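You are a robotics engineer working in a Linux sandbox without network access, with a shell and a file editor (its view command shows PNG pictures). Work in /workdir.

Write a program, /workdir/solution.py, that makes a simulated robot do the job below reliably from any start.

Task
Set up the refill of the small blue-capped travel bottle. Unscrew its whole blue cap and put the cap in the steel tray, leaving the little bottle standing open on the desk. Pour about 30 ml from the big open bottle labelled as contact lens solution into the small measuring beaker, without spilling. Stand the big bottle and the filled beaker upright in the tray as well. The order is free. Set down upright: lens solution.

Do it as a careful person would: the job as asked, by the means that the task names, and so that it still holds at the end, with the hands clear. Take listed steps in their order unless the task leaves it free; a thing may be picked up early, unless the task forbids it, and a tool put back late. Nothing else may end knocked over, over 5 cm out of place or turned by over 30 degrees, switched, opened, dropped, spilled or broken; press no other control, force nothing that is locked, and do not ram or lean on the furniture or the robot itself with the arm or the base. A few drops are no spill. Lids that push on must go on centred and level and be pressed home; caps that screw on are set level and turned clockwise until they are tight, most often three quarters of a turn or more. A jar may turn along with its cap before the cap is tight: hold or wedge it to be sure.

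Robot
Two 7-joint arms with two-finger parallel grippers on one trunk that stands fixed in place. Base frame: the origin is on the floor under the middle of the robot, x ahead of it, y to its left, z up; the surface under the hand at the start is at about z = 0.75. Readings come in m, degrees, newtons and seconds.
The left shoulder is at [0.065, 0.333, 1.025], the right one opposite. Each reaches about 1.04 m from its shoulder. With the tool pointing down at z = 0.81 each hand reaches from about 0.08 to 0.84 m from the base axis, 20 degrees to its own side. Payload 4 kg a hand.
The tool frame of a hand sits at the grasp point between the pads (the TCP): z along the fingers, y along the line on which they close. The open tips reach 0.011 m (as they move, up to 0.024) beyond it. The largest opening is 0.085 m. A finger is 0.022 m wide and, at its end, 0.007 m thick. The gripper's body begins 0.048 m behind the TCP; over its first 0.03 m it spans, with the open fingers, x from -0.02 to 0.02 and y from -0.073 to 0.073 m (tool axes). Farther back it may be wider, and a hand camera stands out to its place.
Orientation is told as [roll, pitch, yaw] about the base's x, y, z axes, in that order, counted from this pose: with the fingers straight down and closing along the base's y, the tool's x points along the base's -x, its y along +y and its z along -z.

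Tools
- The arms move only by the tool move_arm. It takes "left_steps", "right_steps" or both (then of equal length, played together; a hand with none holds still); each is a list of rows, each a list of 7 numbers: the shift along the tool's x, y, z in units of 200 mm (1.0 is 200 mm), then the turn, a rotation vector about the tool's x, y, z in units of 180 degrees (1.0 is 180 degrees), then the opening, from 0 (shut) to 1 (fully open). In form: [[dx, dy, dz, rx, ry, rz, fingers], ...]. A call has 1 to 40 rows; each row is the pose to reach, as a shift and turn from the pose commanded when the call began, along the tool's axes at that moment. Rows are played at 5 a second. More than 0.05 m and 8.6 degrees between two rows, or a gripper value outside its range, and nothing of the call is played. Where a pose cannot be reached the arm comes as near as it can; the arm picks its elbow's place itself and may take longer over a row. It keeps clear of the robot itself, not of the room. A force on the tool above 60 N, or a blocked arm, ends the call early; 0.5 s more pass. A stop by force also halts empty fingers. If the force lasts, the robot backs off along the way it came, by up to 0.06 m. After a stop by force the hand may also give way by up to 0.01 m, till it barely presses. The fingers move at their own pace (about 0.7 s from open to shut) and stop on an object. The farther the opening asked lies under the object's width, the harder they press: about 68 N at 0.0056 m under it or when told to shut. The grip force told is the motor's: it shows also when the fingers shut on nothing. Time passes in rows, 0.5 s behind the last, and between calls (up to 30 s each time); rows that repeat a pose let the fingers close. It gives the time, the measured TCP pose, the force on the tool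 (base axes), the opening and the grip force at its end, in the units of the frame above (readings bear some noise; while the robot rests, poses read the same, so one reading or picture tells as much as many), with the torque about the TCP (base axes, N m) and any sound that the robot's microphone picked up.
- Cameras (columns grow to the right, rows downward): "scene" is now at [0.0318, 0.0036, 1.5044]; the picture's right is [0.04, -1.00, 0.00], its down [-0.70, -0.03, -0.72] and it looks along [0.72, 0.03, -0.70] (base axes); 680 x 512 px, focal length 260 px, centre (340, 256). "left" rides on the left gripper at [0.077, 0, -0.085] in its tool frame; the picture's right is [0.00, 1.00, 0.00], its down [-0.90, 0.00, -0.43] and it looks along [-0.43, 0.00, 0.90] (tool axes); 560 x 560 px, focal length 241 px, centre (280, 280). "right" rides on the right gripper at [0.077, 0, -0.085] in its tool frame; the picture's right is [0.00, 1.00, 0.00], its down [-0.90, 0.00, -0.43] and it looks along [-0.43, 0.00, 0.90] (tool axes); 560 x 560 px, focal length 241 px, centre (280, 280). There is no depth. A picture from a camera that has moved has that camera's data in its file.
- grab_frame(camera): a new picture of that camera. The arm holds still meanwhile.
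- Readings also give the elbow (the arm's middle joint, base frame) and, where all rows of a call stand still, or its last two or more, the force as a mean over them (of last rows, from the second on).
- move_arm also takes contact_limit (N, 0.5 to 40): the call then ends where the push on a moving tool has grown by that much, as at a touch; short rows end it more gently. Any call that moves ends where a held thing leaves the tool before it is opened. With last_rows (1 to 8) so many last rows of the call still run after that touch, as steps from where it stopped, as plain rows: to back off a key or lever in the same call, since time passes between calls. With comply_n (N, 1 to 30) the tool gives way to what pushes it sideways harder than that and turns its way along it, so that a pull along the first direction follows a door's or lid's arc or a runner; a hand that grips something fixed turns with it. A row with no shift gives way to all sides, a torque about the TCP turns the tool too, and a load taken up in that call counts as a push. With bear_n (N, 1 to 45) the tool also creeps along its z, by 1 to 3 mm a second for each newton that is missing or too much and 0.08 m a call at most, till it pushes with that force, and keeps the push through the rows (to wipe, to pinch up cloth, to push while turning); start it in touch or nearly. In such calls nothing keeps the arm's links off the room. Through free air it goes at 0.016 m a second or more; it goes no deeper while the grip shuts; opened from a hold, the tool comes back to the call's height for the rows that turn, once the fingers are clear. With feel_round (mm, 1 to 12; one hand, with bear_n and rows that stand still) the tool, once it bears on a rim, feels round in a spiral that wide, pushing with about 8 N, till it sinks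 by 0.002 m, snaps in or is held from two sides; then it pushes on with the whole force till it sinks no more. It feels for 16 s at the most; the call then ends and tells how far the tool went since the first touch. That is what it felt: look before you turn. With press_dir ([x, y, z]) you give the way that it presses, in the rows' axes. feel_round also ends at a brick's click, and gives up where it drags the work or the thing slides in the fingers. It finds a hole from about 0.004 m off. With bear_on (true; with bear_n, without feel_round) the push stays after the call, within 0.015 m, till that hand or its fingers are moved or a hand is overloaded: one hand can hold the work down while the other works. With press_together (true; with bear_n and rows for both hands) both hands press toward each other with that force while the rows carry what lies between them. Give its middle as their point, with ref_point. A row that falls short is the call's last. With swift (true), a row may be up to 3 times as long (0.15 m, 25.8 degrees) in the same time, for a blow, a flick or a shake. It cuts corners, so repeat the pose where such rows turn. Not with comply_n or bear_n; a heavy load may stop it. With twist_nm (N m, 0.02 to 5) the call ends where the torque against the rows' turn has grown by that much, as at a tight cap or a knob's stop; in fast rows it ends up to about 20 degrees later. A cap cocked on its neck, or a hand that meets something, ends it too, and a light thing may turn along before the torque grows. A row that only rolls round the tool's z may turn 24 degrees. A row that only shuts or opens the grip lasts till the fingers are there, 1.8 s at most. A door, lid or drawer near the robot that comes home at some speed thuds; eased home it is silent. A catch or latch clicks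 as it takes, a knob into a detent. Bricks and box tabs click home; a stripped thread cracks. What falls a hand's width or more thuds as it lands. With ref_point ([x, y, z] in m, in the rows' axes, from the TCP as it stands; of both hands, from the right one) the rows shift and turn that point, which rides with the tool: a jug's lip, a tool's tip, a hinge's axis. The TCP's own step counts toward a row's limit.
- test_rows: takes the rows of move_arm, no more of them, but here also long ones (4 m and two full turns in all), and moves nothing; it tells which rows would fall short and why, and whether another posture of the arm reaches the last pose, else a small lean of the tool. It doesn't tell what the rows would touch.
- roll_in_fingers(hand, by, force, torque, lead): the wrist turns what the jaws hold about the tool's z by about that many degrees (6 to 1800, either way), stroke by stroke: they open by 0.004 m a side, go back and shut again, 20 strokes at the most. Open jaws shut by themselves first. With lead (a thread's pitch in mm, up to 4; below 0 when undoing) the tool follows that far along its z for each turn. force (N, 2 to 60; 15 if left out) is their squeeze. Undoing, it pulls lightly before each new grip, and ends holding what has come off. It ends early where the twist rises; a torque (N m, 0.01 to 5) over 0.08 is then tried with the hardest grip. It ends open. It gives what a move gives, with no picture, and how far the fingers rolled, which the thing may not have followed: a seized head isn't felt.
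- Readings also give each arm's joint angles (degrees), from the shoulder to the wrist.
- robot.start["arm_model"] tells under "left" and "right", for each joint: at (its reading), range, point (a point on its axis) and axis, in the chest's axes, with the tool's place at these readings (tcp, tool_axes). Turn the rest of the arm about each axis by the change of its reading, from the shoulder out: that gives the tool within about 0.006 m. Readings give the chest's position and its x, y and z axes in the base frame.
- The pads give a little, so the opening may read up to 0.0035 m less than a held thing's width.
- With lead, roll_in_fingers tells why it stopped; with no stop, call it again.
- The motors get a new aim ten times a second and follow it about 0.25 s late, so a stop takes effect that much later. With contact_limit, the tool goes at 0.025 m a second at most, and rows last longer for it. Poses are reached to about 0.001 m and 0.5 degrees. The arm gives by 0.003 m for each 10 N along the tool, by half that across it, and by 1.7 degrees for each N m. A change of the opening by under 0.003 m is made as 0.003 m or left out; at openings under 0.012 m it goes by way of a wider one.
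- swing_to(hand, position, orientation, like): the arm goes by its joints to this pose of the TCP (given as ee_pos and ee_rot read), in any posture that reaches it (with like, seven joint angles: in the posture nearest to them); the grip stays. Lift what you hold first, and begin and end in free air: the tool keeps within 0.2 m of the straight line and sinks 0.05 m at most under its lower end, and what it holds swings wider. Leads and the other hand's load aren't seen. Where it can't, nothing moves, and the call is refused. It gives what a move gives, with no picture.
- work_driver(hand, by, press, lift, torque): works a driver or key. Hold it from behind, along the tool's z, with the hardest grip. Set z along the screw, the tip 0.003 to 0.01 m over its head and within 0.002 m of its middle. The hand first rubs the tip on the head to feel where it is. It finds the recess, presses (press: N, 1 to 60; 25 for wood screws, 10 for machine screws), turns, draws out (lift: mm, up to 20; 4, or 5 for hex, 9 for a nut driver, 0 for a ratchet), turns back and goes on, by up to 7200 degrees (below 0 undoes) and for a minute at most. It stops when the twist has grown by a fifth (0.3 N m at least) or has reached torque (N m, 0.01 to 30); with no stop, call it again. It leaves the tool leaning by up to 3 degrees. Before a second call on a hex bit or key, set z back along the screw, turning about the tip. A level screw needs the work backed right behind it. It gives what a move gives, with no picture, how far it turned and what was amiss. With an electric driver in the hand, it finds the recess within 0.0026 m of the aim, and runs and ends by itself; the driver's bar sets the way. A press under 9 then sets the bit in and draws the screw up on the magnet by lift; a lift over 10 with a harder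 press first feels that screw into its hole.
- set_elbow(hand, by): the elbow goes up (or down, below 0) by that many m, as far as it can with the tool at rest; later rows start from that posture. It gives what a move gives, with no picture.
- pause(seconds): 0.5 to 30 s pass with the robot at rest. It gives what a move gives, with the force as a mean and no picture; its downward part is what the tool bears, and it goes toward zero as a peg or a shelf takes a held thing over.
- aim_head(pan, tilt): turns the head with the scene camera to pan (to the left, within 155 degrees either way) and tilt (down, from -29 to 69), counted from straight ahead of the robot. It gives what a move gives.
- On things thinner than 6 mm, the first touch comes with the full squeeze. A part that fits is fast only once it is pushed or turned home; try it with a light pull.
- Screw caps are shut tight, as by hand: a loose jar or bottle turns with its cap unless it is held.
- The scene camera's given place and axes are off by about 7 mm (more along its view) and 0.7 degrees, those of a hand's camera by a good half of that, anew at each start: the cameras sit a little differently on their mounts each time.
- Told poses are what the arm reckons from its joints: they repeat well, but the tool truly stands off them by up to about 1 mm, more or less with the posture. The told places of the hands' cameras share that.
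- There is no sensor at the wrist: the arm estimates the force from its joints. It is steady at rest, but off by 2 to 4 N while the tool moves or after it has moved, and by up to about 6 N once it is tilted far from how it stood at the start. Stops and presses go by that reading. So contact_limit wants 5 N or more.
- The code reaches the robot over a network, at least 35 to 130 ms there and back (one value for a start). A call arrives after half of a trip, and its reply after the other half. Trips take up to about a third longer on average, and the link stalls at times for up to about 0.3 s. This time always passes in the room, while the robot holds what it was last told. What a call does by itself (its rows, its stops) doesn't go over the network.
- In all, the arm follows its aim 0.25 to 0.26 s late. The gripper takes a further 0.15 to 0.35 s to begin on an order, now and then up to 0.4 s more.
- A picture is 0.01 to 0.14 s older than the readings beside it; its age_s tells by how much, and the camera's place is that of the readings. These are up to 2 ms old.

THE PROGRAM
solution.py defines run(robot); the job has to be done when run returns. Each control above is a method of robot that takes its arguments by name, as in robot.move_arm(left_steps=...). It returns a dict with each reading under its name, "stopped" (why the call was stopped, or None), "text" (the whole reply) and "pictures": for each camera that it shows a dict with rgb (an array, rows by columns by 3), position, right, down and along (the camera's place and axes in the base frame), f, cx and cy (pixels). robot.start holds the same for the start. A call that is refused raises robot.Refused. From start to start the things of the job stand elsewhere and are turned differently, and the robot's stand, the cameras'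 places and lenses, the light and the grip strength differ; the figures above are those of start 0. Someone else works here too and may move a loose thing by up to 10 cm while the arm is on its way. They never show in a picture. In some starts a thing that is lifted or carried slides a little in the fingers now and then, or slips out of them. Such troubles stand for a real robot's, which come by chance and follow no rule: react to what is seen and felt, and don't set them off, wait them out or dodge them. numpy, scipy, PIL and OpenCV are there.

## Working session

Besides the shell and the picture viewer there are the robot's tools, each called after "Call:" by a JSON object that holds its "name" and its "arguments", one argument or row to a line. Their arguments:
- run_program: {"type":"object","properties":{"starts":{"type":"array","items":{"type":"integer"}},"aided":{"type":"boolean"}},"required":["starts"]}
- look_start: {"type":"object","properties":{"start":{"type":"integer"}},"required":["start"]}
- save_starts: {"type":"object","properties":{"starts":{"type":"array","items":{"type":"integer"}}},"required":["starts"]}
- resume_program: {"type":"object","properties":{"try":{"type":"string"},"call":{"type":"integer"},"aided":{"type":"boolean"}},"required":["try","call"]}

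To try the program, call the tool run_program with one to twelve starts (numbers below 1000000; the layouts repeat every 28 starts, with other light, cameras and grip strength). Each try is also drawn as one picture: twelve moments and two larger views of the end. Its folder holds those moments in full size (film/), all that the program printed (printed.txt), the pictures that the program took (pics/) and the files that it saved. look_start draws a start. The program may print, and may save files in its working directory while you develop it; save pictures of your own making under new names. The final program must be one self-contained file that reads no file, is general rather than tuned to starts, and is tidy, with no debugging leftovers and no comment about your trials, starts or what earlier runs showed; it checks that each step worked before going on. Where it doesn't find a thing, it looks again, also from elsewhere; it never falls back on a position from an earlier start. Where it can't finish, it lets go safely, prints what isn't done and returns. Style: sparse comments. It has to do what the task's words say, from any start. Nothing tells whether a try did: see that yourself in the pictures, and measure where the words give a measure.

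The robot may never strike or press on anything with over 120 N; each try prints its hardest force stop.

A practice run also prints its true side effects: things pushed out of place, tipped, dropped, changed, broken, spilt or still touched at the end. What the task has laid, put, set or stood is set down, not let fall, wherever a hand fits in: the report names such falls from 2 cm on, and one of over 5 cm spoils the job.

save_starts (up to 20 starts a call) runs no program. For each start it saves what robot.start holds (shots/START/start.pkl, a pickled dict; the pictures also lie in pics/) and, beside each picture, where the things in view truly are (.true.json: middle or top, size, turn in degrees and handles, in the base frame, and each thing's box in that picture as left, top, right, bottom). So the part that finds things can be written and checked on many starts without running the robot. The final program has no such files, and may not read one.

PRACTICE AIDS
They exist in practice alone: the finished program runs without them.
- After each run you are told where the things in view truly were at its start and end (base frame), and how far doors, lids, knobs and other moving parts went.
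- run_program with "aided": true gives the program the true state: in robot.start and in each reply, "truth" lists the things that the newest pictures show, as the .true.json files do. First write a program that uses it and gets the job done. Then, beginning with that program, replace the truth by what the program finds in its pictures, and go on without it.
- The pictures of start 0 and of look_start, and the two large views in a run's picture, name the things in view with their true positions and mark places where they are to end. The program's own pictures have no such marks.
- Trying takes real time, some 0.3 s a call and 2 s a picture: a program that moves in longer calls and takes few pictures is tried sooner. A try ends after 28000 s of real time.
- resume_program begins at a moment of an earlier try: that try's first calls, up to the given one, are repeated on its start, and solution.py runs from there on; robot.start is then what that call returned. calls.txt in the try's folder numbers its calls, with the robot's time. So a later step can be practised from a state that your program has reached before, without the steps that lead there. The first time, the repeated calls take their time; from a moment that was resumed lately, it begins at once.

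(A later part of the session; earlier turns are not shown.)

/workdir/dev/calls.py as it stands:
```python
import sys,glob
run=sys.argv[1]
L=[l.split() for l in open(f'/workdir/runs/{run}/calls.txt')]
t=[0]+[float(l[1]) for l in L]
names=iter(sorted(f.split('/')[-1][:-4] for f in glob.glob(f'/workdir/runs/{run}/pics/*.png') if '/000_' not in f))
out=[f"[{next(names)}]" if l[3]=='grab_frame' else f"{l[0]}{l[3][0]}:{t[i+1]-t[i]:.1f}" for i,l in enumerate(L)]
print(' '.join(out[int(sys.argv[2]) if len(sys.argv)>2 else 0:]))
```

View /workdir/v/ends043.png

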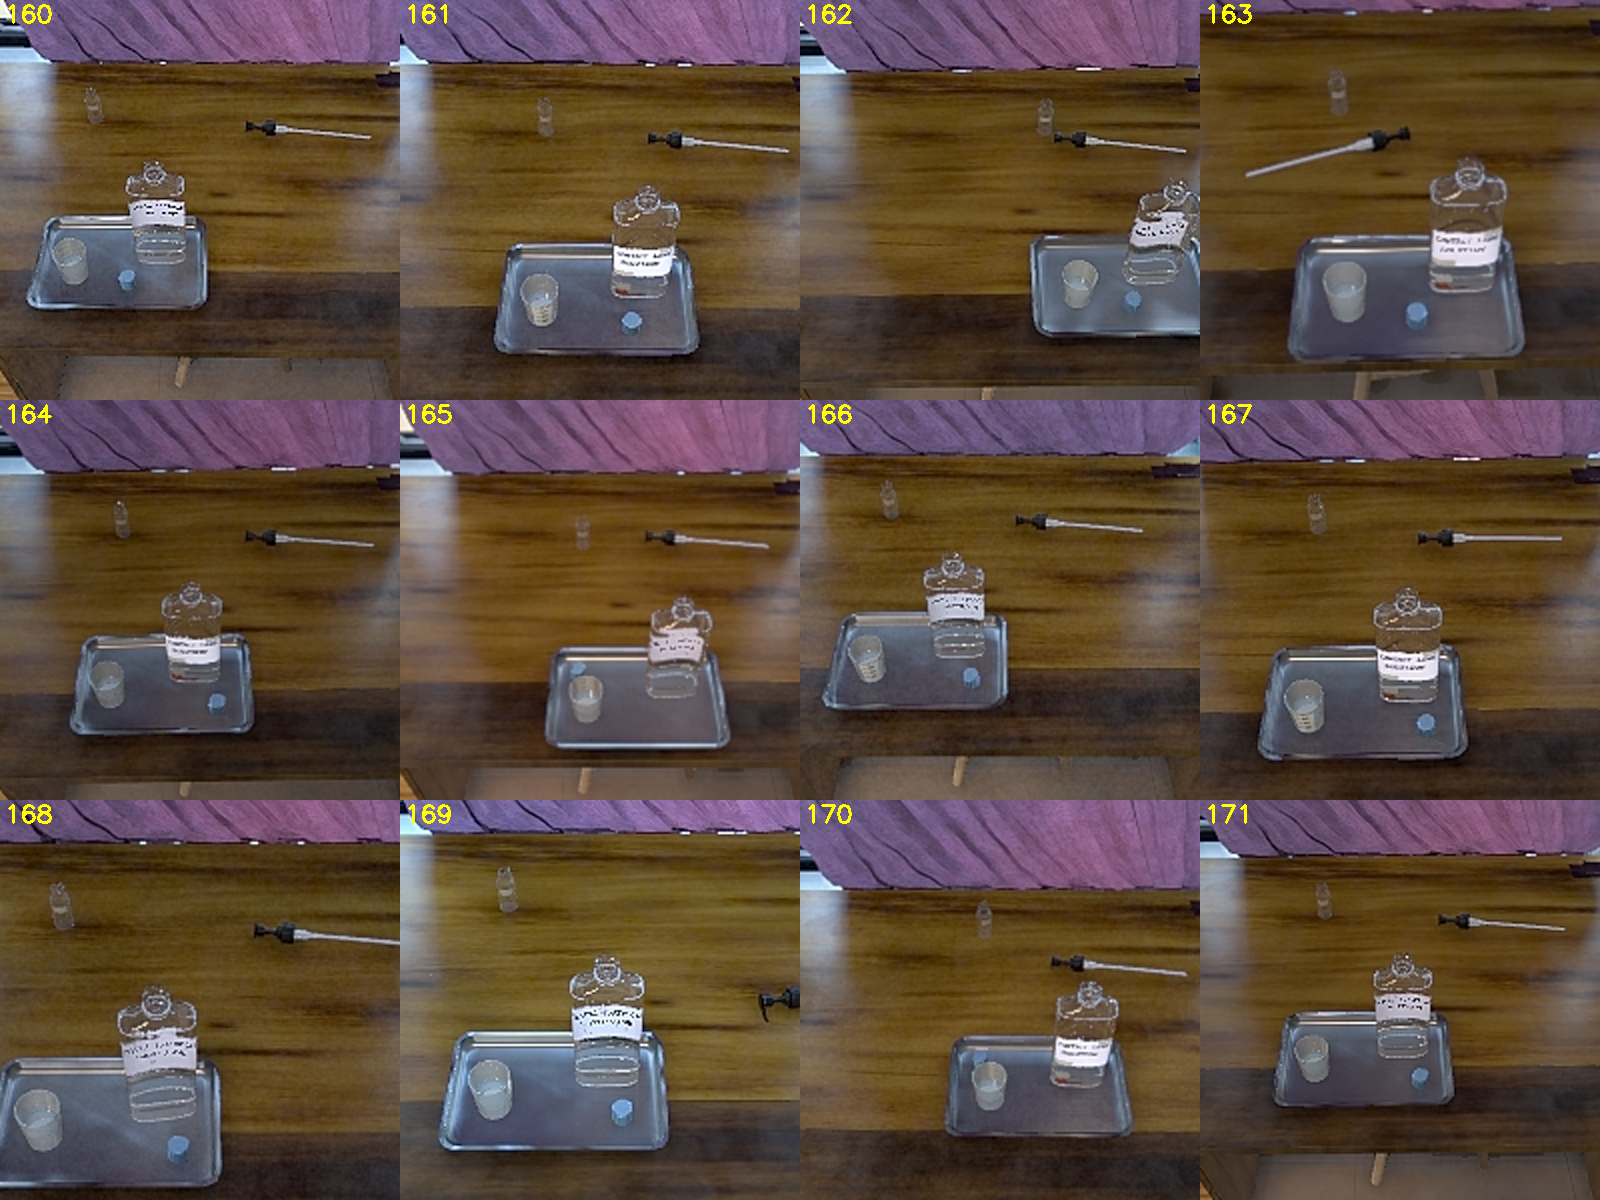

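View /workdir/v/a.png

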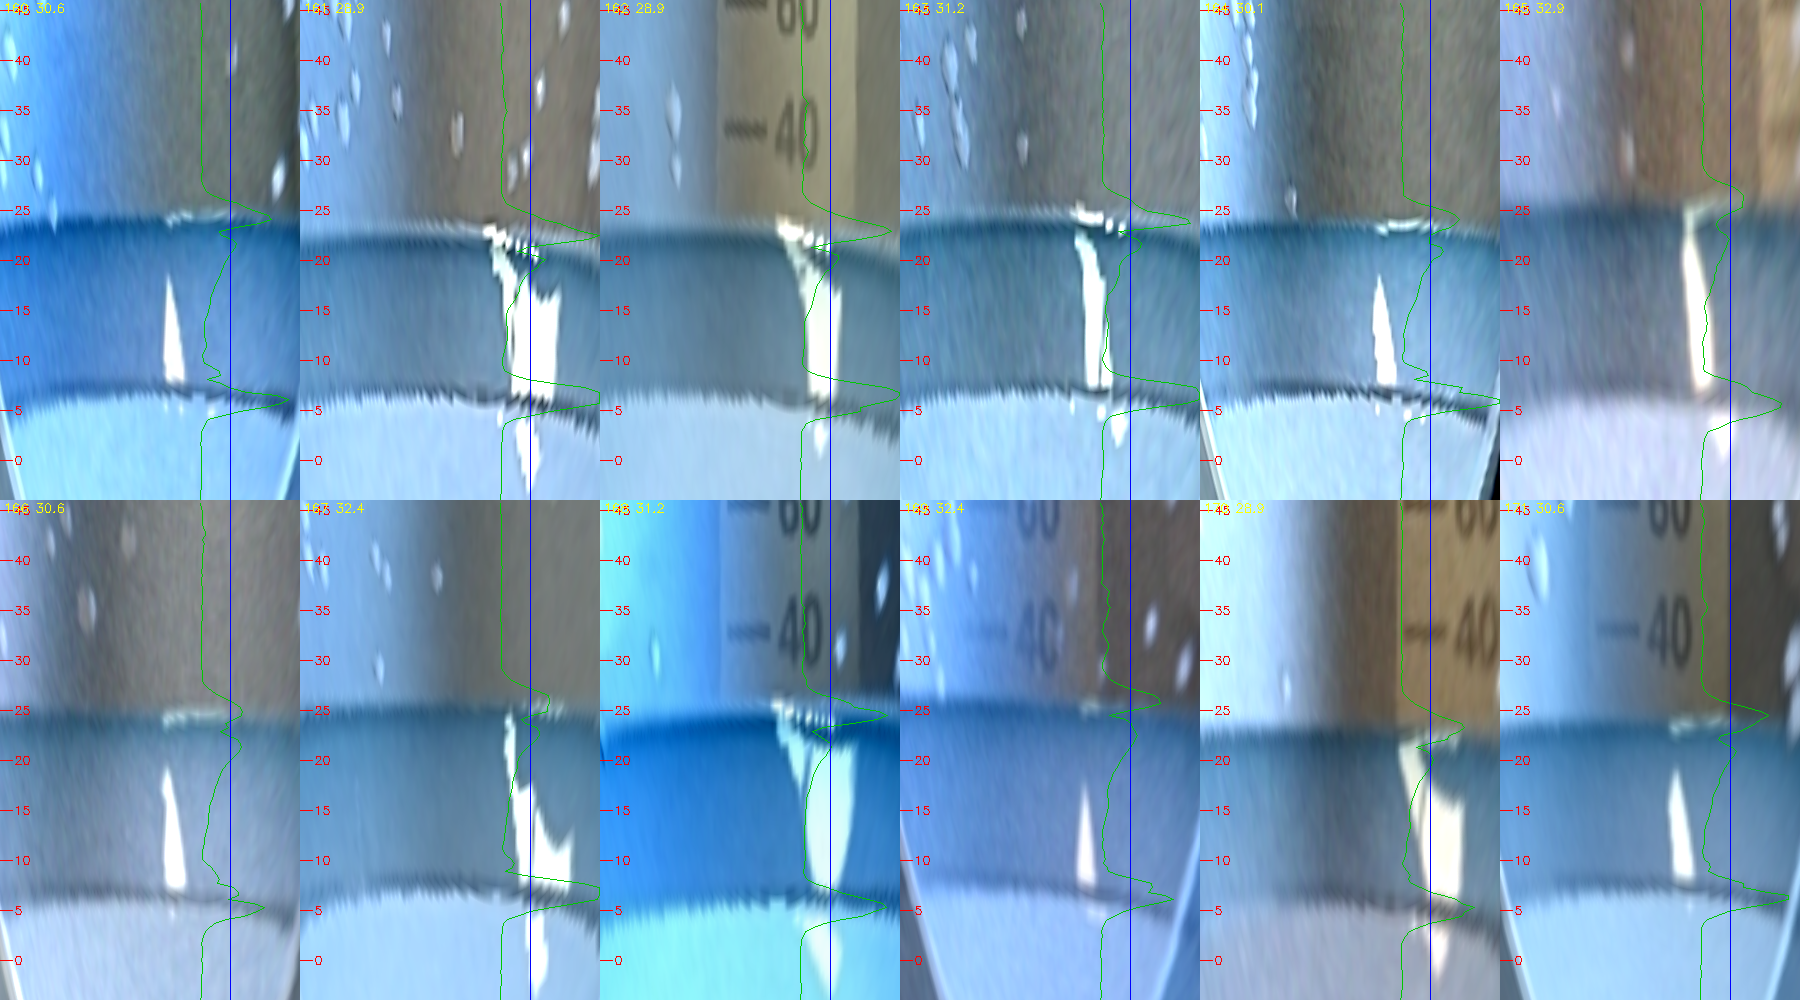

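```bash
cd /workdir && python3 dev/calls.py 043_start168 | cut -c1-2600; echo; python3 dev/calls.py 043_start170 | cut -c1-2600; echo; cat dev/pics.py
```

```text
1s:3.5 2s:2.2 3s:3.2 4s:2.9 5a:1.0 [008_left] [009_right] [010_left] [011_right] [012_scene] 11m:31.4 12s:3.1 13s:2.9 14m:2.3 [019_left] 16m:1.4 [021_left] 18m:3.4 19m:1.7 [025_left] 21m:1.9 [027_left] 23m:2.6 [030_left] 25m:2.5 [032_left] 27m:2.5 [035_left] 29m:2.4 [037_left] 31m:1.6 [039_left] 33m:2.1 34s:3.3 35s:3.2 36s:3.3 37m:1.3 [047_left] [048_right] 40m:4.7 41m:1.5 42m:2.3 43m:1.3 44m:2.2 45m:1.6 46m:2.1 47m:1.4 48m:2.1 49m:1.6 50m:2.2 51m:1.1 52m:2.2 53m:1.5 54m:2.2 55m:1.3 56m:2.2 57m:1.5 58m:2.2 59m:1.3 60m:2.2 61m:1.6 62m:2.1 63m:1.2 64m:0.7 65m:1.4 66m:2.2 67m:1.8 68m:2.3 69m:1.2 70m:0.7 71m:1.4 72m:2.1 73m:1.6 74m:2.1 75m:1.2 76m:4.1 [096_scene] 78m:14.4 79m:1.6 80m:1.9 81m:1.7 82m:1.4 [103_right] 84m:2.3 85m:1.0 86s:3.7 87s:3.3 88s:3.3 89m:1.7 90m:1.2 [113_left] 92m:2.2 [115_left] 94m:2.2 [117_left] 96m:2.2 [119_left] 98m:2.2 [122_left] 100m:2.5 101m:2.5 102m:1.5 103m:1.4 [127_left] 105m:2.9 106m:1.0 107s:3.2 108s:2.9 109m:1.4 [134_left] [135_right] [136_scene] 113m:19.5 114s:2.6 115s:2.7 116m:0.7 [142_right] 118m:1.4 [144_right] 120m:3.3 121m:1.8 122m:1.3 123m:1.5 124m:1.4 125m:0.7 126s:3.0 127s:2.6 128m:1.6 [155_left] [156_right] [157_scene] 132m:14.4 133s:2.7 134s:2.6 135m:0.8 [163_right] 137m:1.4 [165_right] 139m:3.6 140m:1.7 141m:1.2 142m:0.9 [171_scene] 144m:2.0 145m:1.8 [174_scene] 147m:2.5 148m:1.9 149m:1.3 150m:1.4 [179_right] 152m:1.1 153s:3.5 154s:3.2 155m:1.4 [185_left] [186_right] [187_scene] 159m:15.5 160s:3.5 161s:3.3 162m:1.6 [193_left] 164m:1.3 [195_left] 166m:3.2 167m:2.1 [198_left] 169m:1.7 [200_left] [201_scene] 172m:2.2 [203_left] 174m:2.2 [205_left] 176m:2.2 [207_left] 178m:2.1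 [209_left] [210_scene] 181m:2.2 182m:2.2 183m:1.5 184m:1.4 [215_left] 186m:2.1 187s:1.1 188s:4.6 189s:4.4 190m:1.4 [222_left] [223_right] [224_scene] 194m:7.7 195s:3.5 196s:3.6 197s:3.6 198m:1.5 [231_left] 200m:1.5 [233_left] 202m:3.6 203m:2.2 [236_left] 205m:1.3 [238_left] 207s:1.3 208m:1.2 [241_left] 210m:2.2 211m:2.2 212m:1.5 213m:1.0 214m:1.3 215m:1.4 216s:3.8 217s:3.4 218s:3.5 219s:1.1 [253_left] [254_right] [255_scene] 223m:7.9 224s:3.6 225s:3.5 226s:3.5 227m:1.6 [261_left] 229m:1.9 230m:1.7 [265_left] 232m:3.2 233m:2.0 [268_left] 235m:1.3 [270_left] 237s:1.1 238m:0.9 [273_left] 240m:2.2 241m:2.2 242m:1.5 243m:1.0 244m:1.4 245m:1.5 246s:3.7 247s:3.5 248s:3.6 249s:1.0 [285_left] [286_right] [287_scene] 253m:9.4 254s:3.6 255s:3.5 256s:3.6 257m:1.7 [293_left] 259m:2.2 [295_left] 261m:3.5 262m:2.3 [299_left] 264m:1.4 [301_left] 266m:2.9 [303_left] 268m:2.1 [305_left] 270m:3.3 [307_left] 272m:2.0 [309_left] 274m:1.6 [311_left] [312_left] 277m:

1s:3.4 2s:2.7 3s:4.4 4a:1.3 [007_left] [008_right] [009_left] [010_right] [011_scene] 10m:31.4 11s:2.7 12s:2.7 13m:0.8 [018_left] 15m:1.2 [020_left] 17m:3.3 18m:2.2 19m:1.4 20m:1.9 21m:1.5 22m:1.5 23m:1.4 24m:0.8 25s:2.9 26s:2.7 27s:1.1 [036_left] [037_right] [038_scene] 31m:21.8 32s:2.4 33s:2.5 34m:0.8 [045_right] 36m:1.4 [047_right] 38m:3.2 39m:1.9 40m:1.3 41m:1.4 42m:1.4 43m:0.8 44s:2.8 45s:2.4 46m:1.8 47s:1.1 48s:1.1 49s:1.0 [063_left] [064_right] [065_scene] 53m:21.1 54s:2.7 55s:2.7 56m:0.8 [071_left] 58m:1.4 [074_left] 60m:3.2 61m:1.8 62m:1.2 63m:1.0 [079_scene] 65m:2.3 66m:2.0 [082_scene] 68m:2.3 69m:2.0 70m:1.4 71m:1.4 [087_left] 73m:1.2 74s:1.1 75s:3.3 76s:3.1 77m:1.6 [094_left] [095_right] [096_scene] 81m:17.8 82s:3.8 83s:3.9 84m:1.8 [102_left] 86m:1.4 [105_left] 88m:3.5 89m:2.1 [108_left] 91m:1.7 [110_left] [111_scene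] 94m:2.3 [113_left] 96m:2.2 97m:1.0 [116_left] 99m:2.3 [118_left] [119_scene] 102m:2.6 103m:2.2 104m:1.4 105m:1.4 [124_left] 107m:2.2 108s:1.0 109s:3.3 110s:2.9 111s:2.9 112m:1.4 [132_left] [133_right] [134_scene] 116m:9.9 117s:3.1 118s:2.8 119m:2.2 [140_left] 121m:1.6 [142_left] 123m:3.2 124m:1.0 125m:1.6 [146_left] 127m:1.9 [148_left] 129m:2.5 130m:1.0 [152_left] 132m:2.1 [154_left] 134m:2.7 [156_left] 136m:2.3 [158_left] 138m:1.3 [160_left] 140m:2.2 141s:3.4 142s:3.4 143s:3.4 144m:1.2 [167_left] [168_right] 147m:5.0 148m:1.5 149m:2.4 150m:1.4 151m:2.2 152m:1.6 153m:2.2 154m:1.2 155m:2.2 156m:1.6 157m:2.2 158m:1.4 159m:2.2 160m:1.4 161m:2.3 162m:1.4 163m:2.2 164m:1.6 165m:2.2 166m:1.4 167m:2.2 168m:1.4 169m:2.2 170m:1.2 171m:0.8 172m:1.4 173m:2.2 174m:1.6 175m:2.2 176m:1.2 177m:0.8 178m:1.4 179m:2.2 180m:1.6 181m:2.2 182m:1.2 183m:4.3 [210_scene] 185m:13.2 186m:1.6 187m:2.1 188m:1.4 189m:1.4 [217_right] 191m:2.5 192s:3.6 193s:3.4 194s:3.4 195m:1.6 196m:2.0 [224_left] 198m:2.2 [226_left] 200m:2.3 [229_left] 202m:2.3 [231_left] 204m:2.4 205m:2.8 206m:1.6 207m:1.8 [236_left] 209m:2.9 210m:1.0 211s:3.1 212s:2.9 213m:1.4 [243_left] [244_right] [245_scene] 217m:9.7 218s:3.4 219s:3.5 220s:3.5 221m:1.6 [251_left] 223m:1.6 [254_left] 225m:3.7 226m:2.3 [257_left] 228m:1.4 [259_left] 230m:2.1 [261_left] 232m:2.0 [263_left] 234m:3.6 [265_left] 236m:2.1 [267_left] 238m:1.5 [269_left] [270_left] 241m:4.4 [273_left] 243m:5.6 [275_left] 245m:1.3 246m:5.8 [278_left] 248m:6.1 [280_left] 250m:6.4 [283_left] 252m:6.6 [285_left] 254m:6.9 [287_left] 256m:7.1 [289_left] 258m:5.8 [291_left] 260m:5.8 [294_left] 262m:1.2 [296_left] 264m:1.6 [298_left] 266m:2.0 [300_left] 268m:3.4 [302_left] 270m:2.0 [304_left] 272m:2.0 [306_left] 274m:2.3 275m:2.0 276m:

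import sys,glob,cv2,numpy as np
sys.path.insert(0,'/workdir/dev'); from data import sheet
run,cols=sys.argv[1],int(sys.argv[2]); fs=[glob.glob(f'/workdir/runs/{run}/pics/{int(n):03d}_*.png')[0] for n in sys.argv[3:]]
ims=[cv2.imread(f)[...,::-1] for f in fs]
sheet([i[:,60:620] if i.shape[1]>600 else i for i in ims],cols,'/workdir/v/a.png',[f.split('/')[-1] for f in fs])
```

```bash
cd /workdir && python3 dev/pics.py 043_start168 3 144 157 165 && cp v/a.png v/b.png && python3 dev/pics.py 043_start170 3 20 38 47 && python3 -c "
import cv2,numpy as np
a=cv2.imread('v/b.png');b=cv2.imread('v/a.png');w=min(a.shape[1],b.shape[1]);cv2.imwrite('v/c.png',np.vstack([a[:,:w],b[:,:w]]))"
```

```text
(no output)
```

View /workdir/v/c.png

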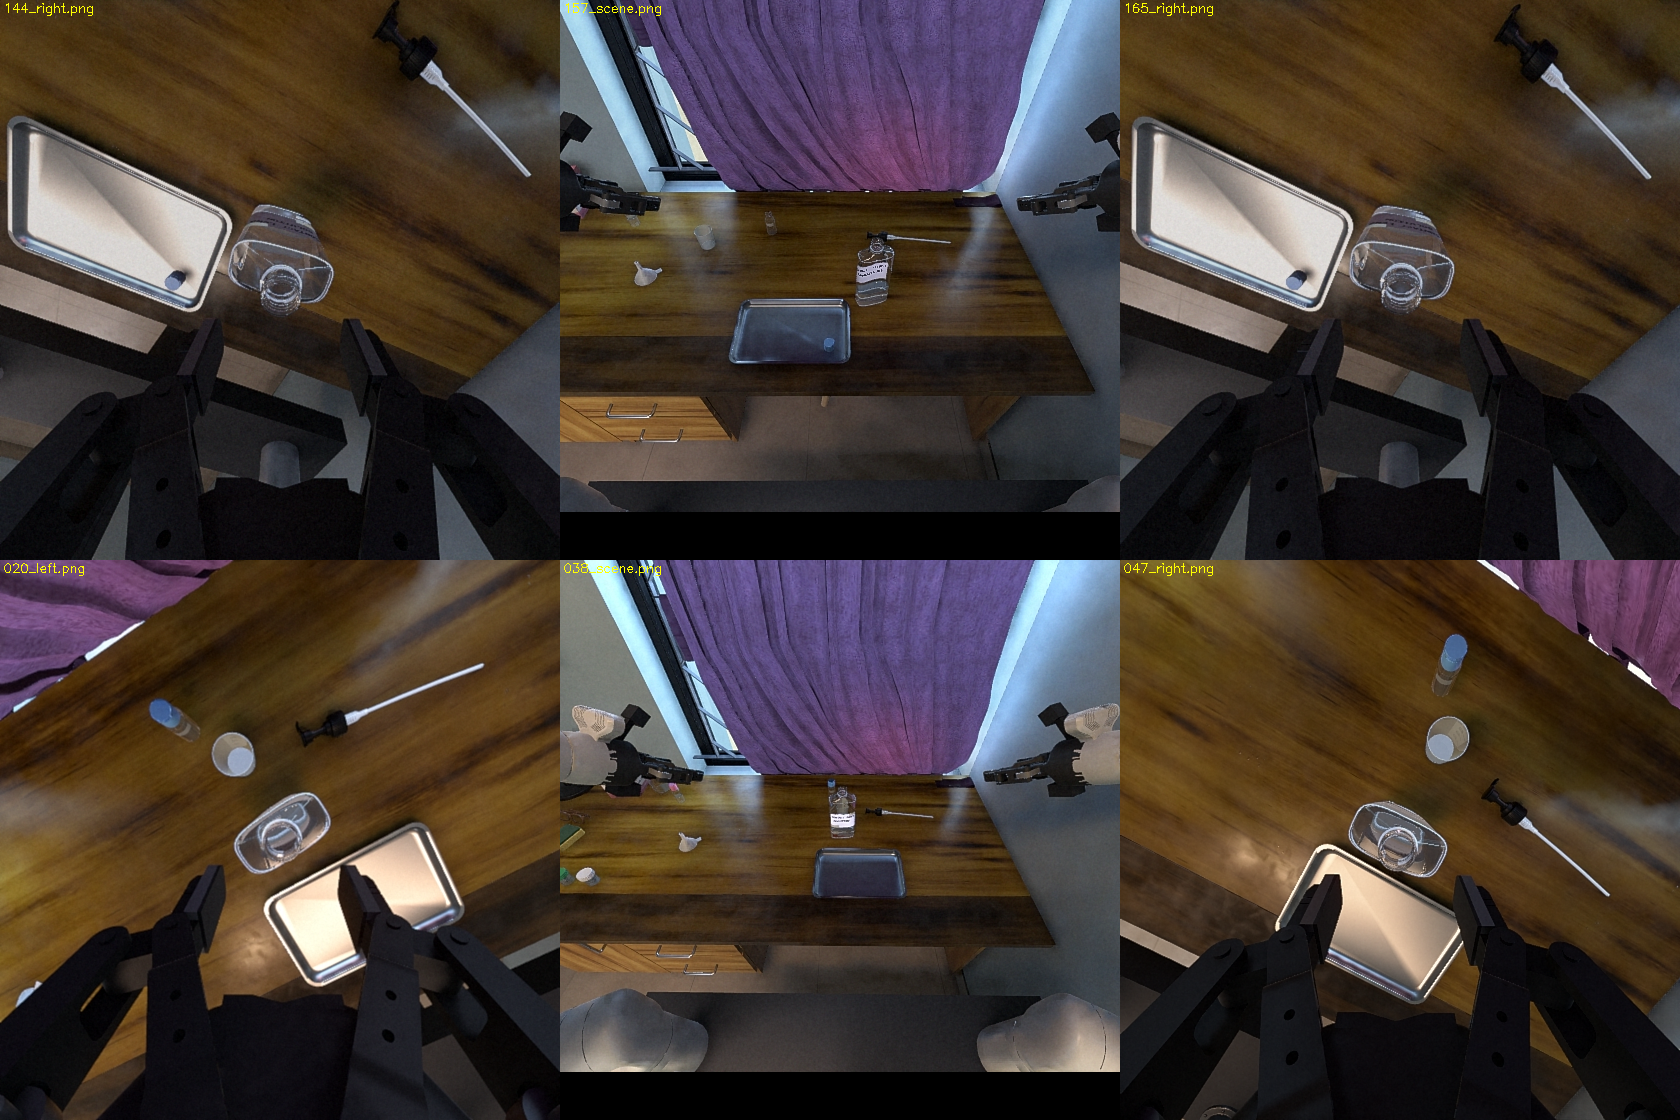

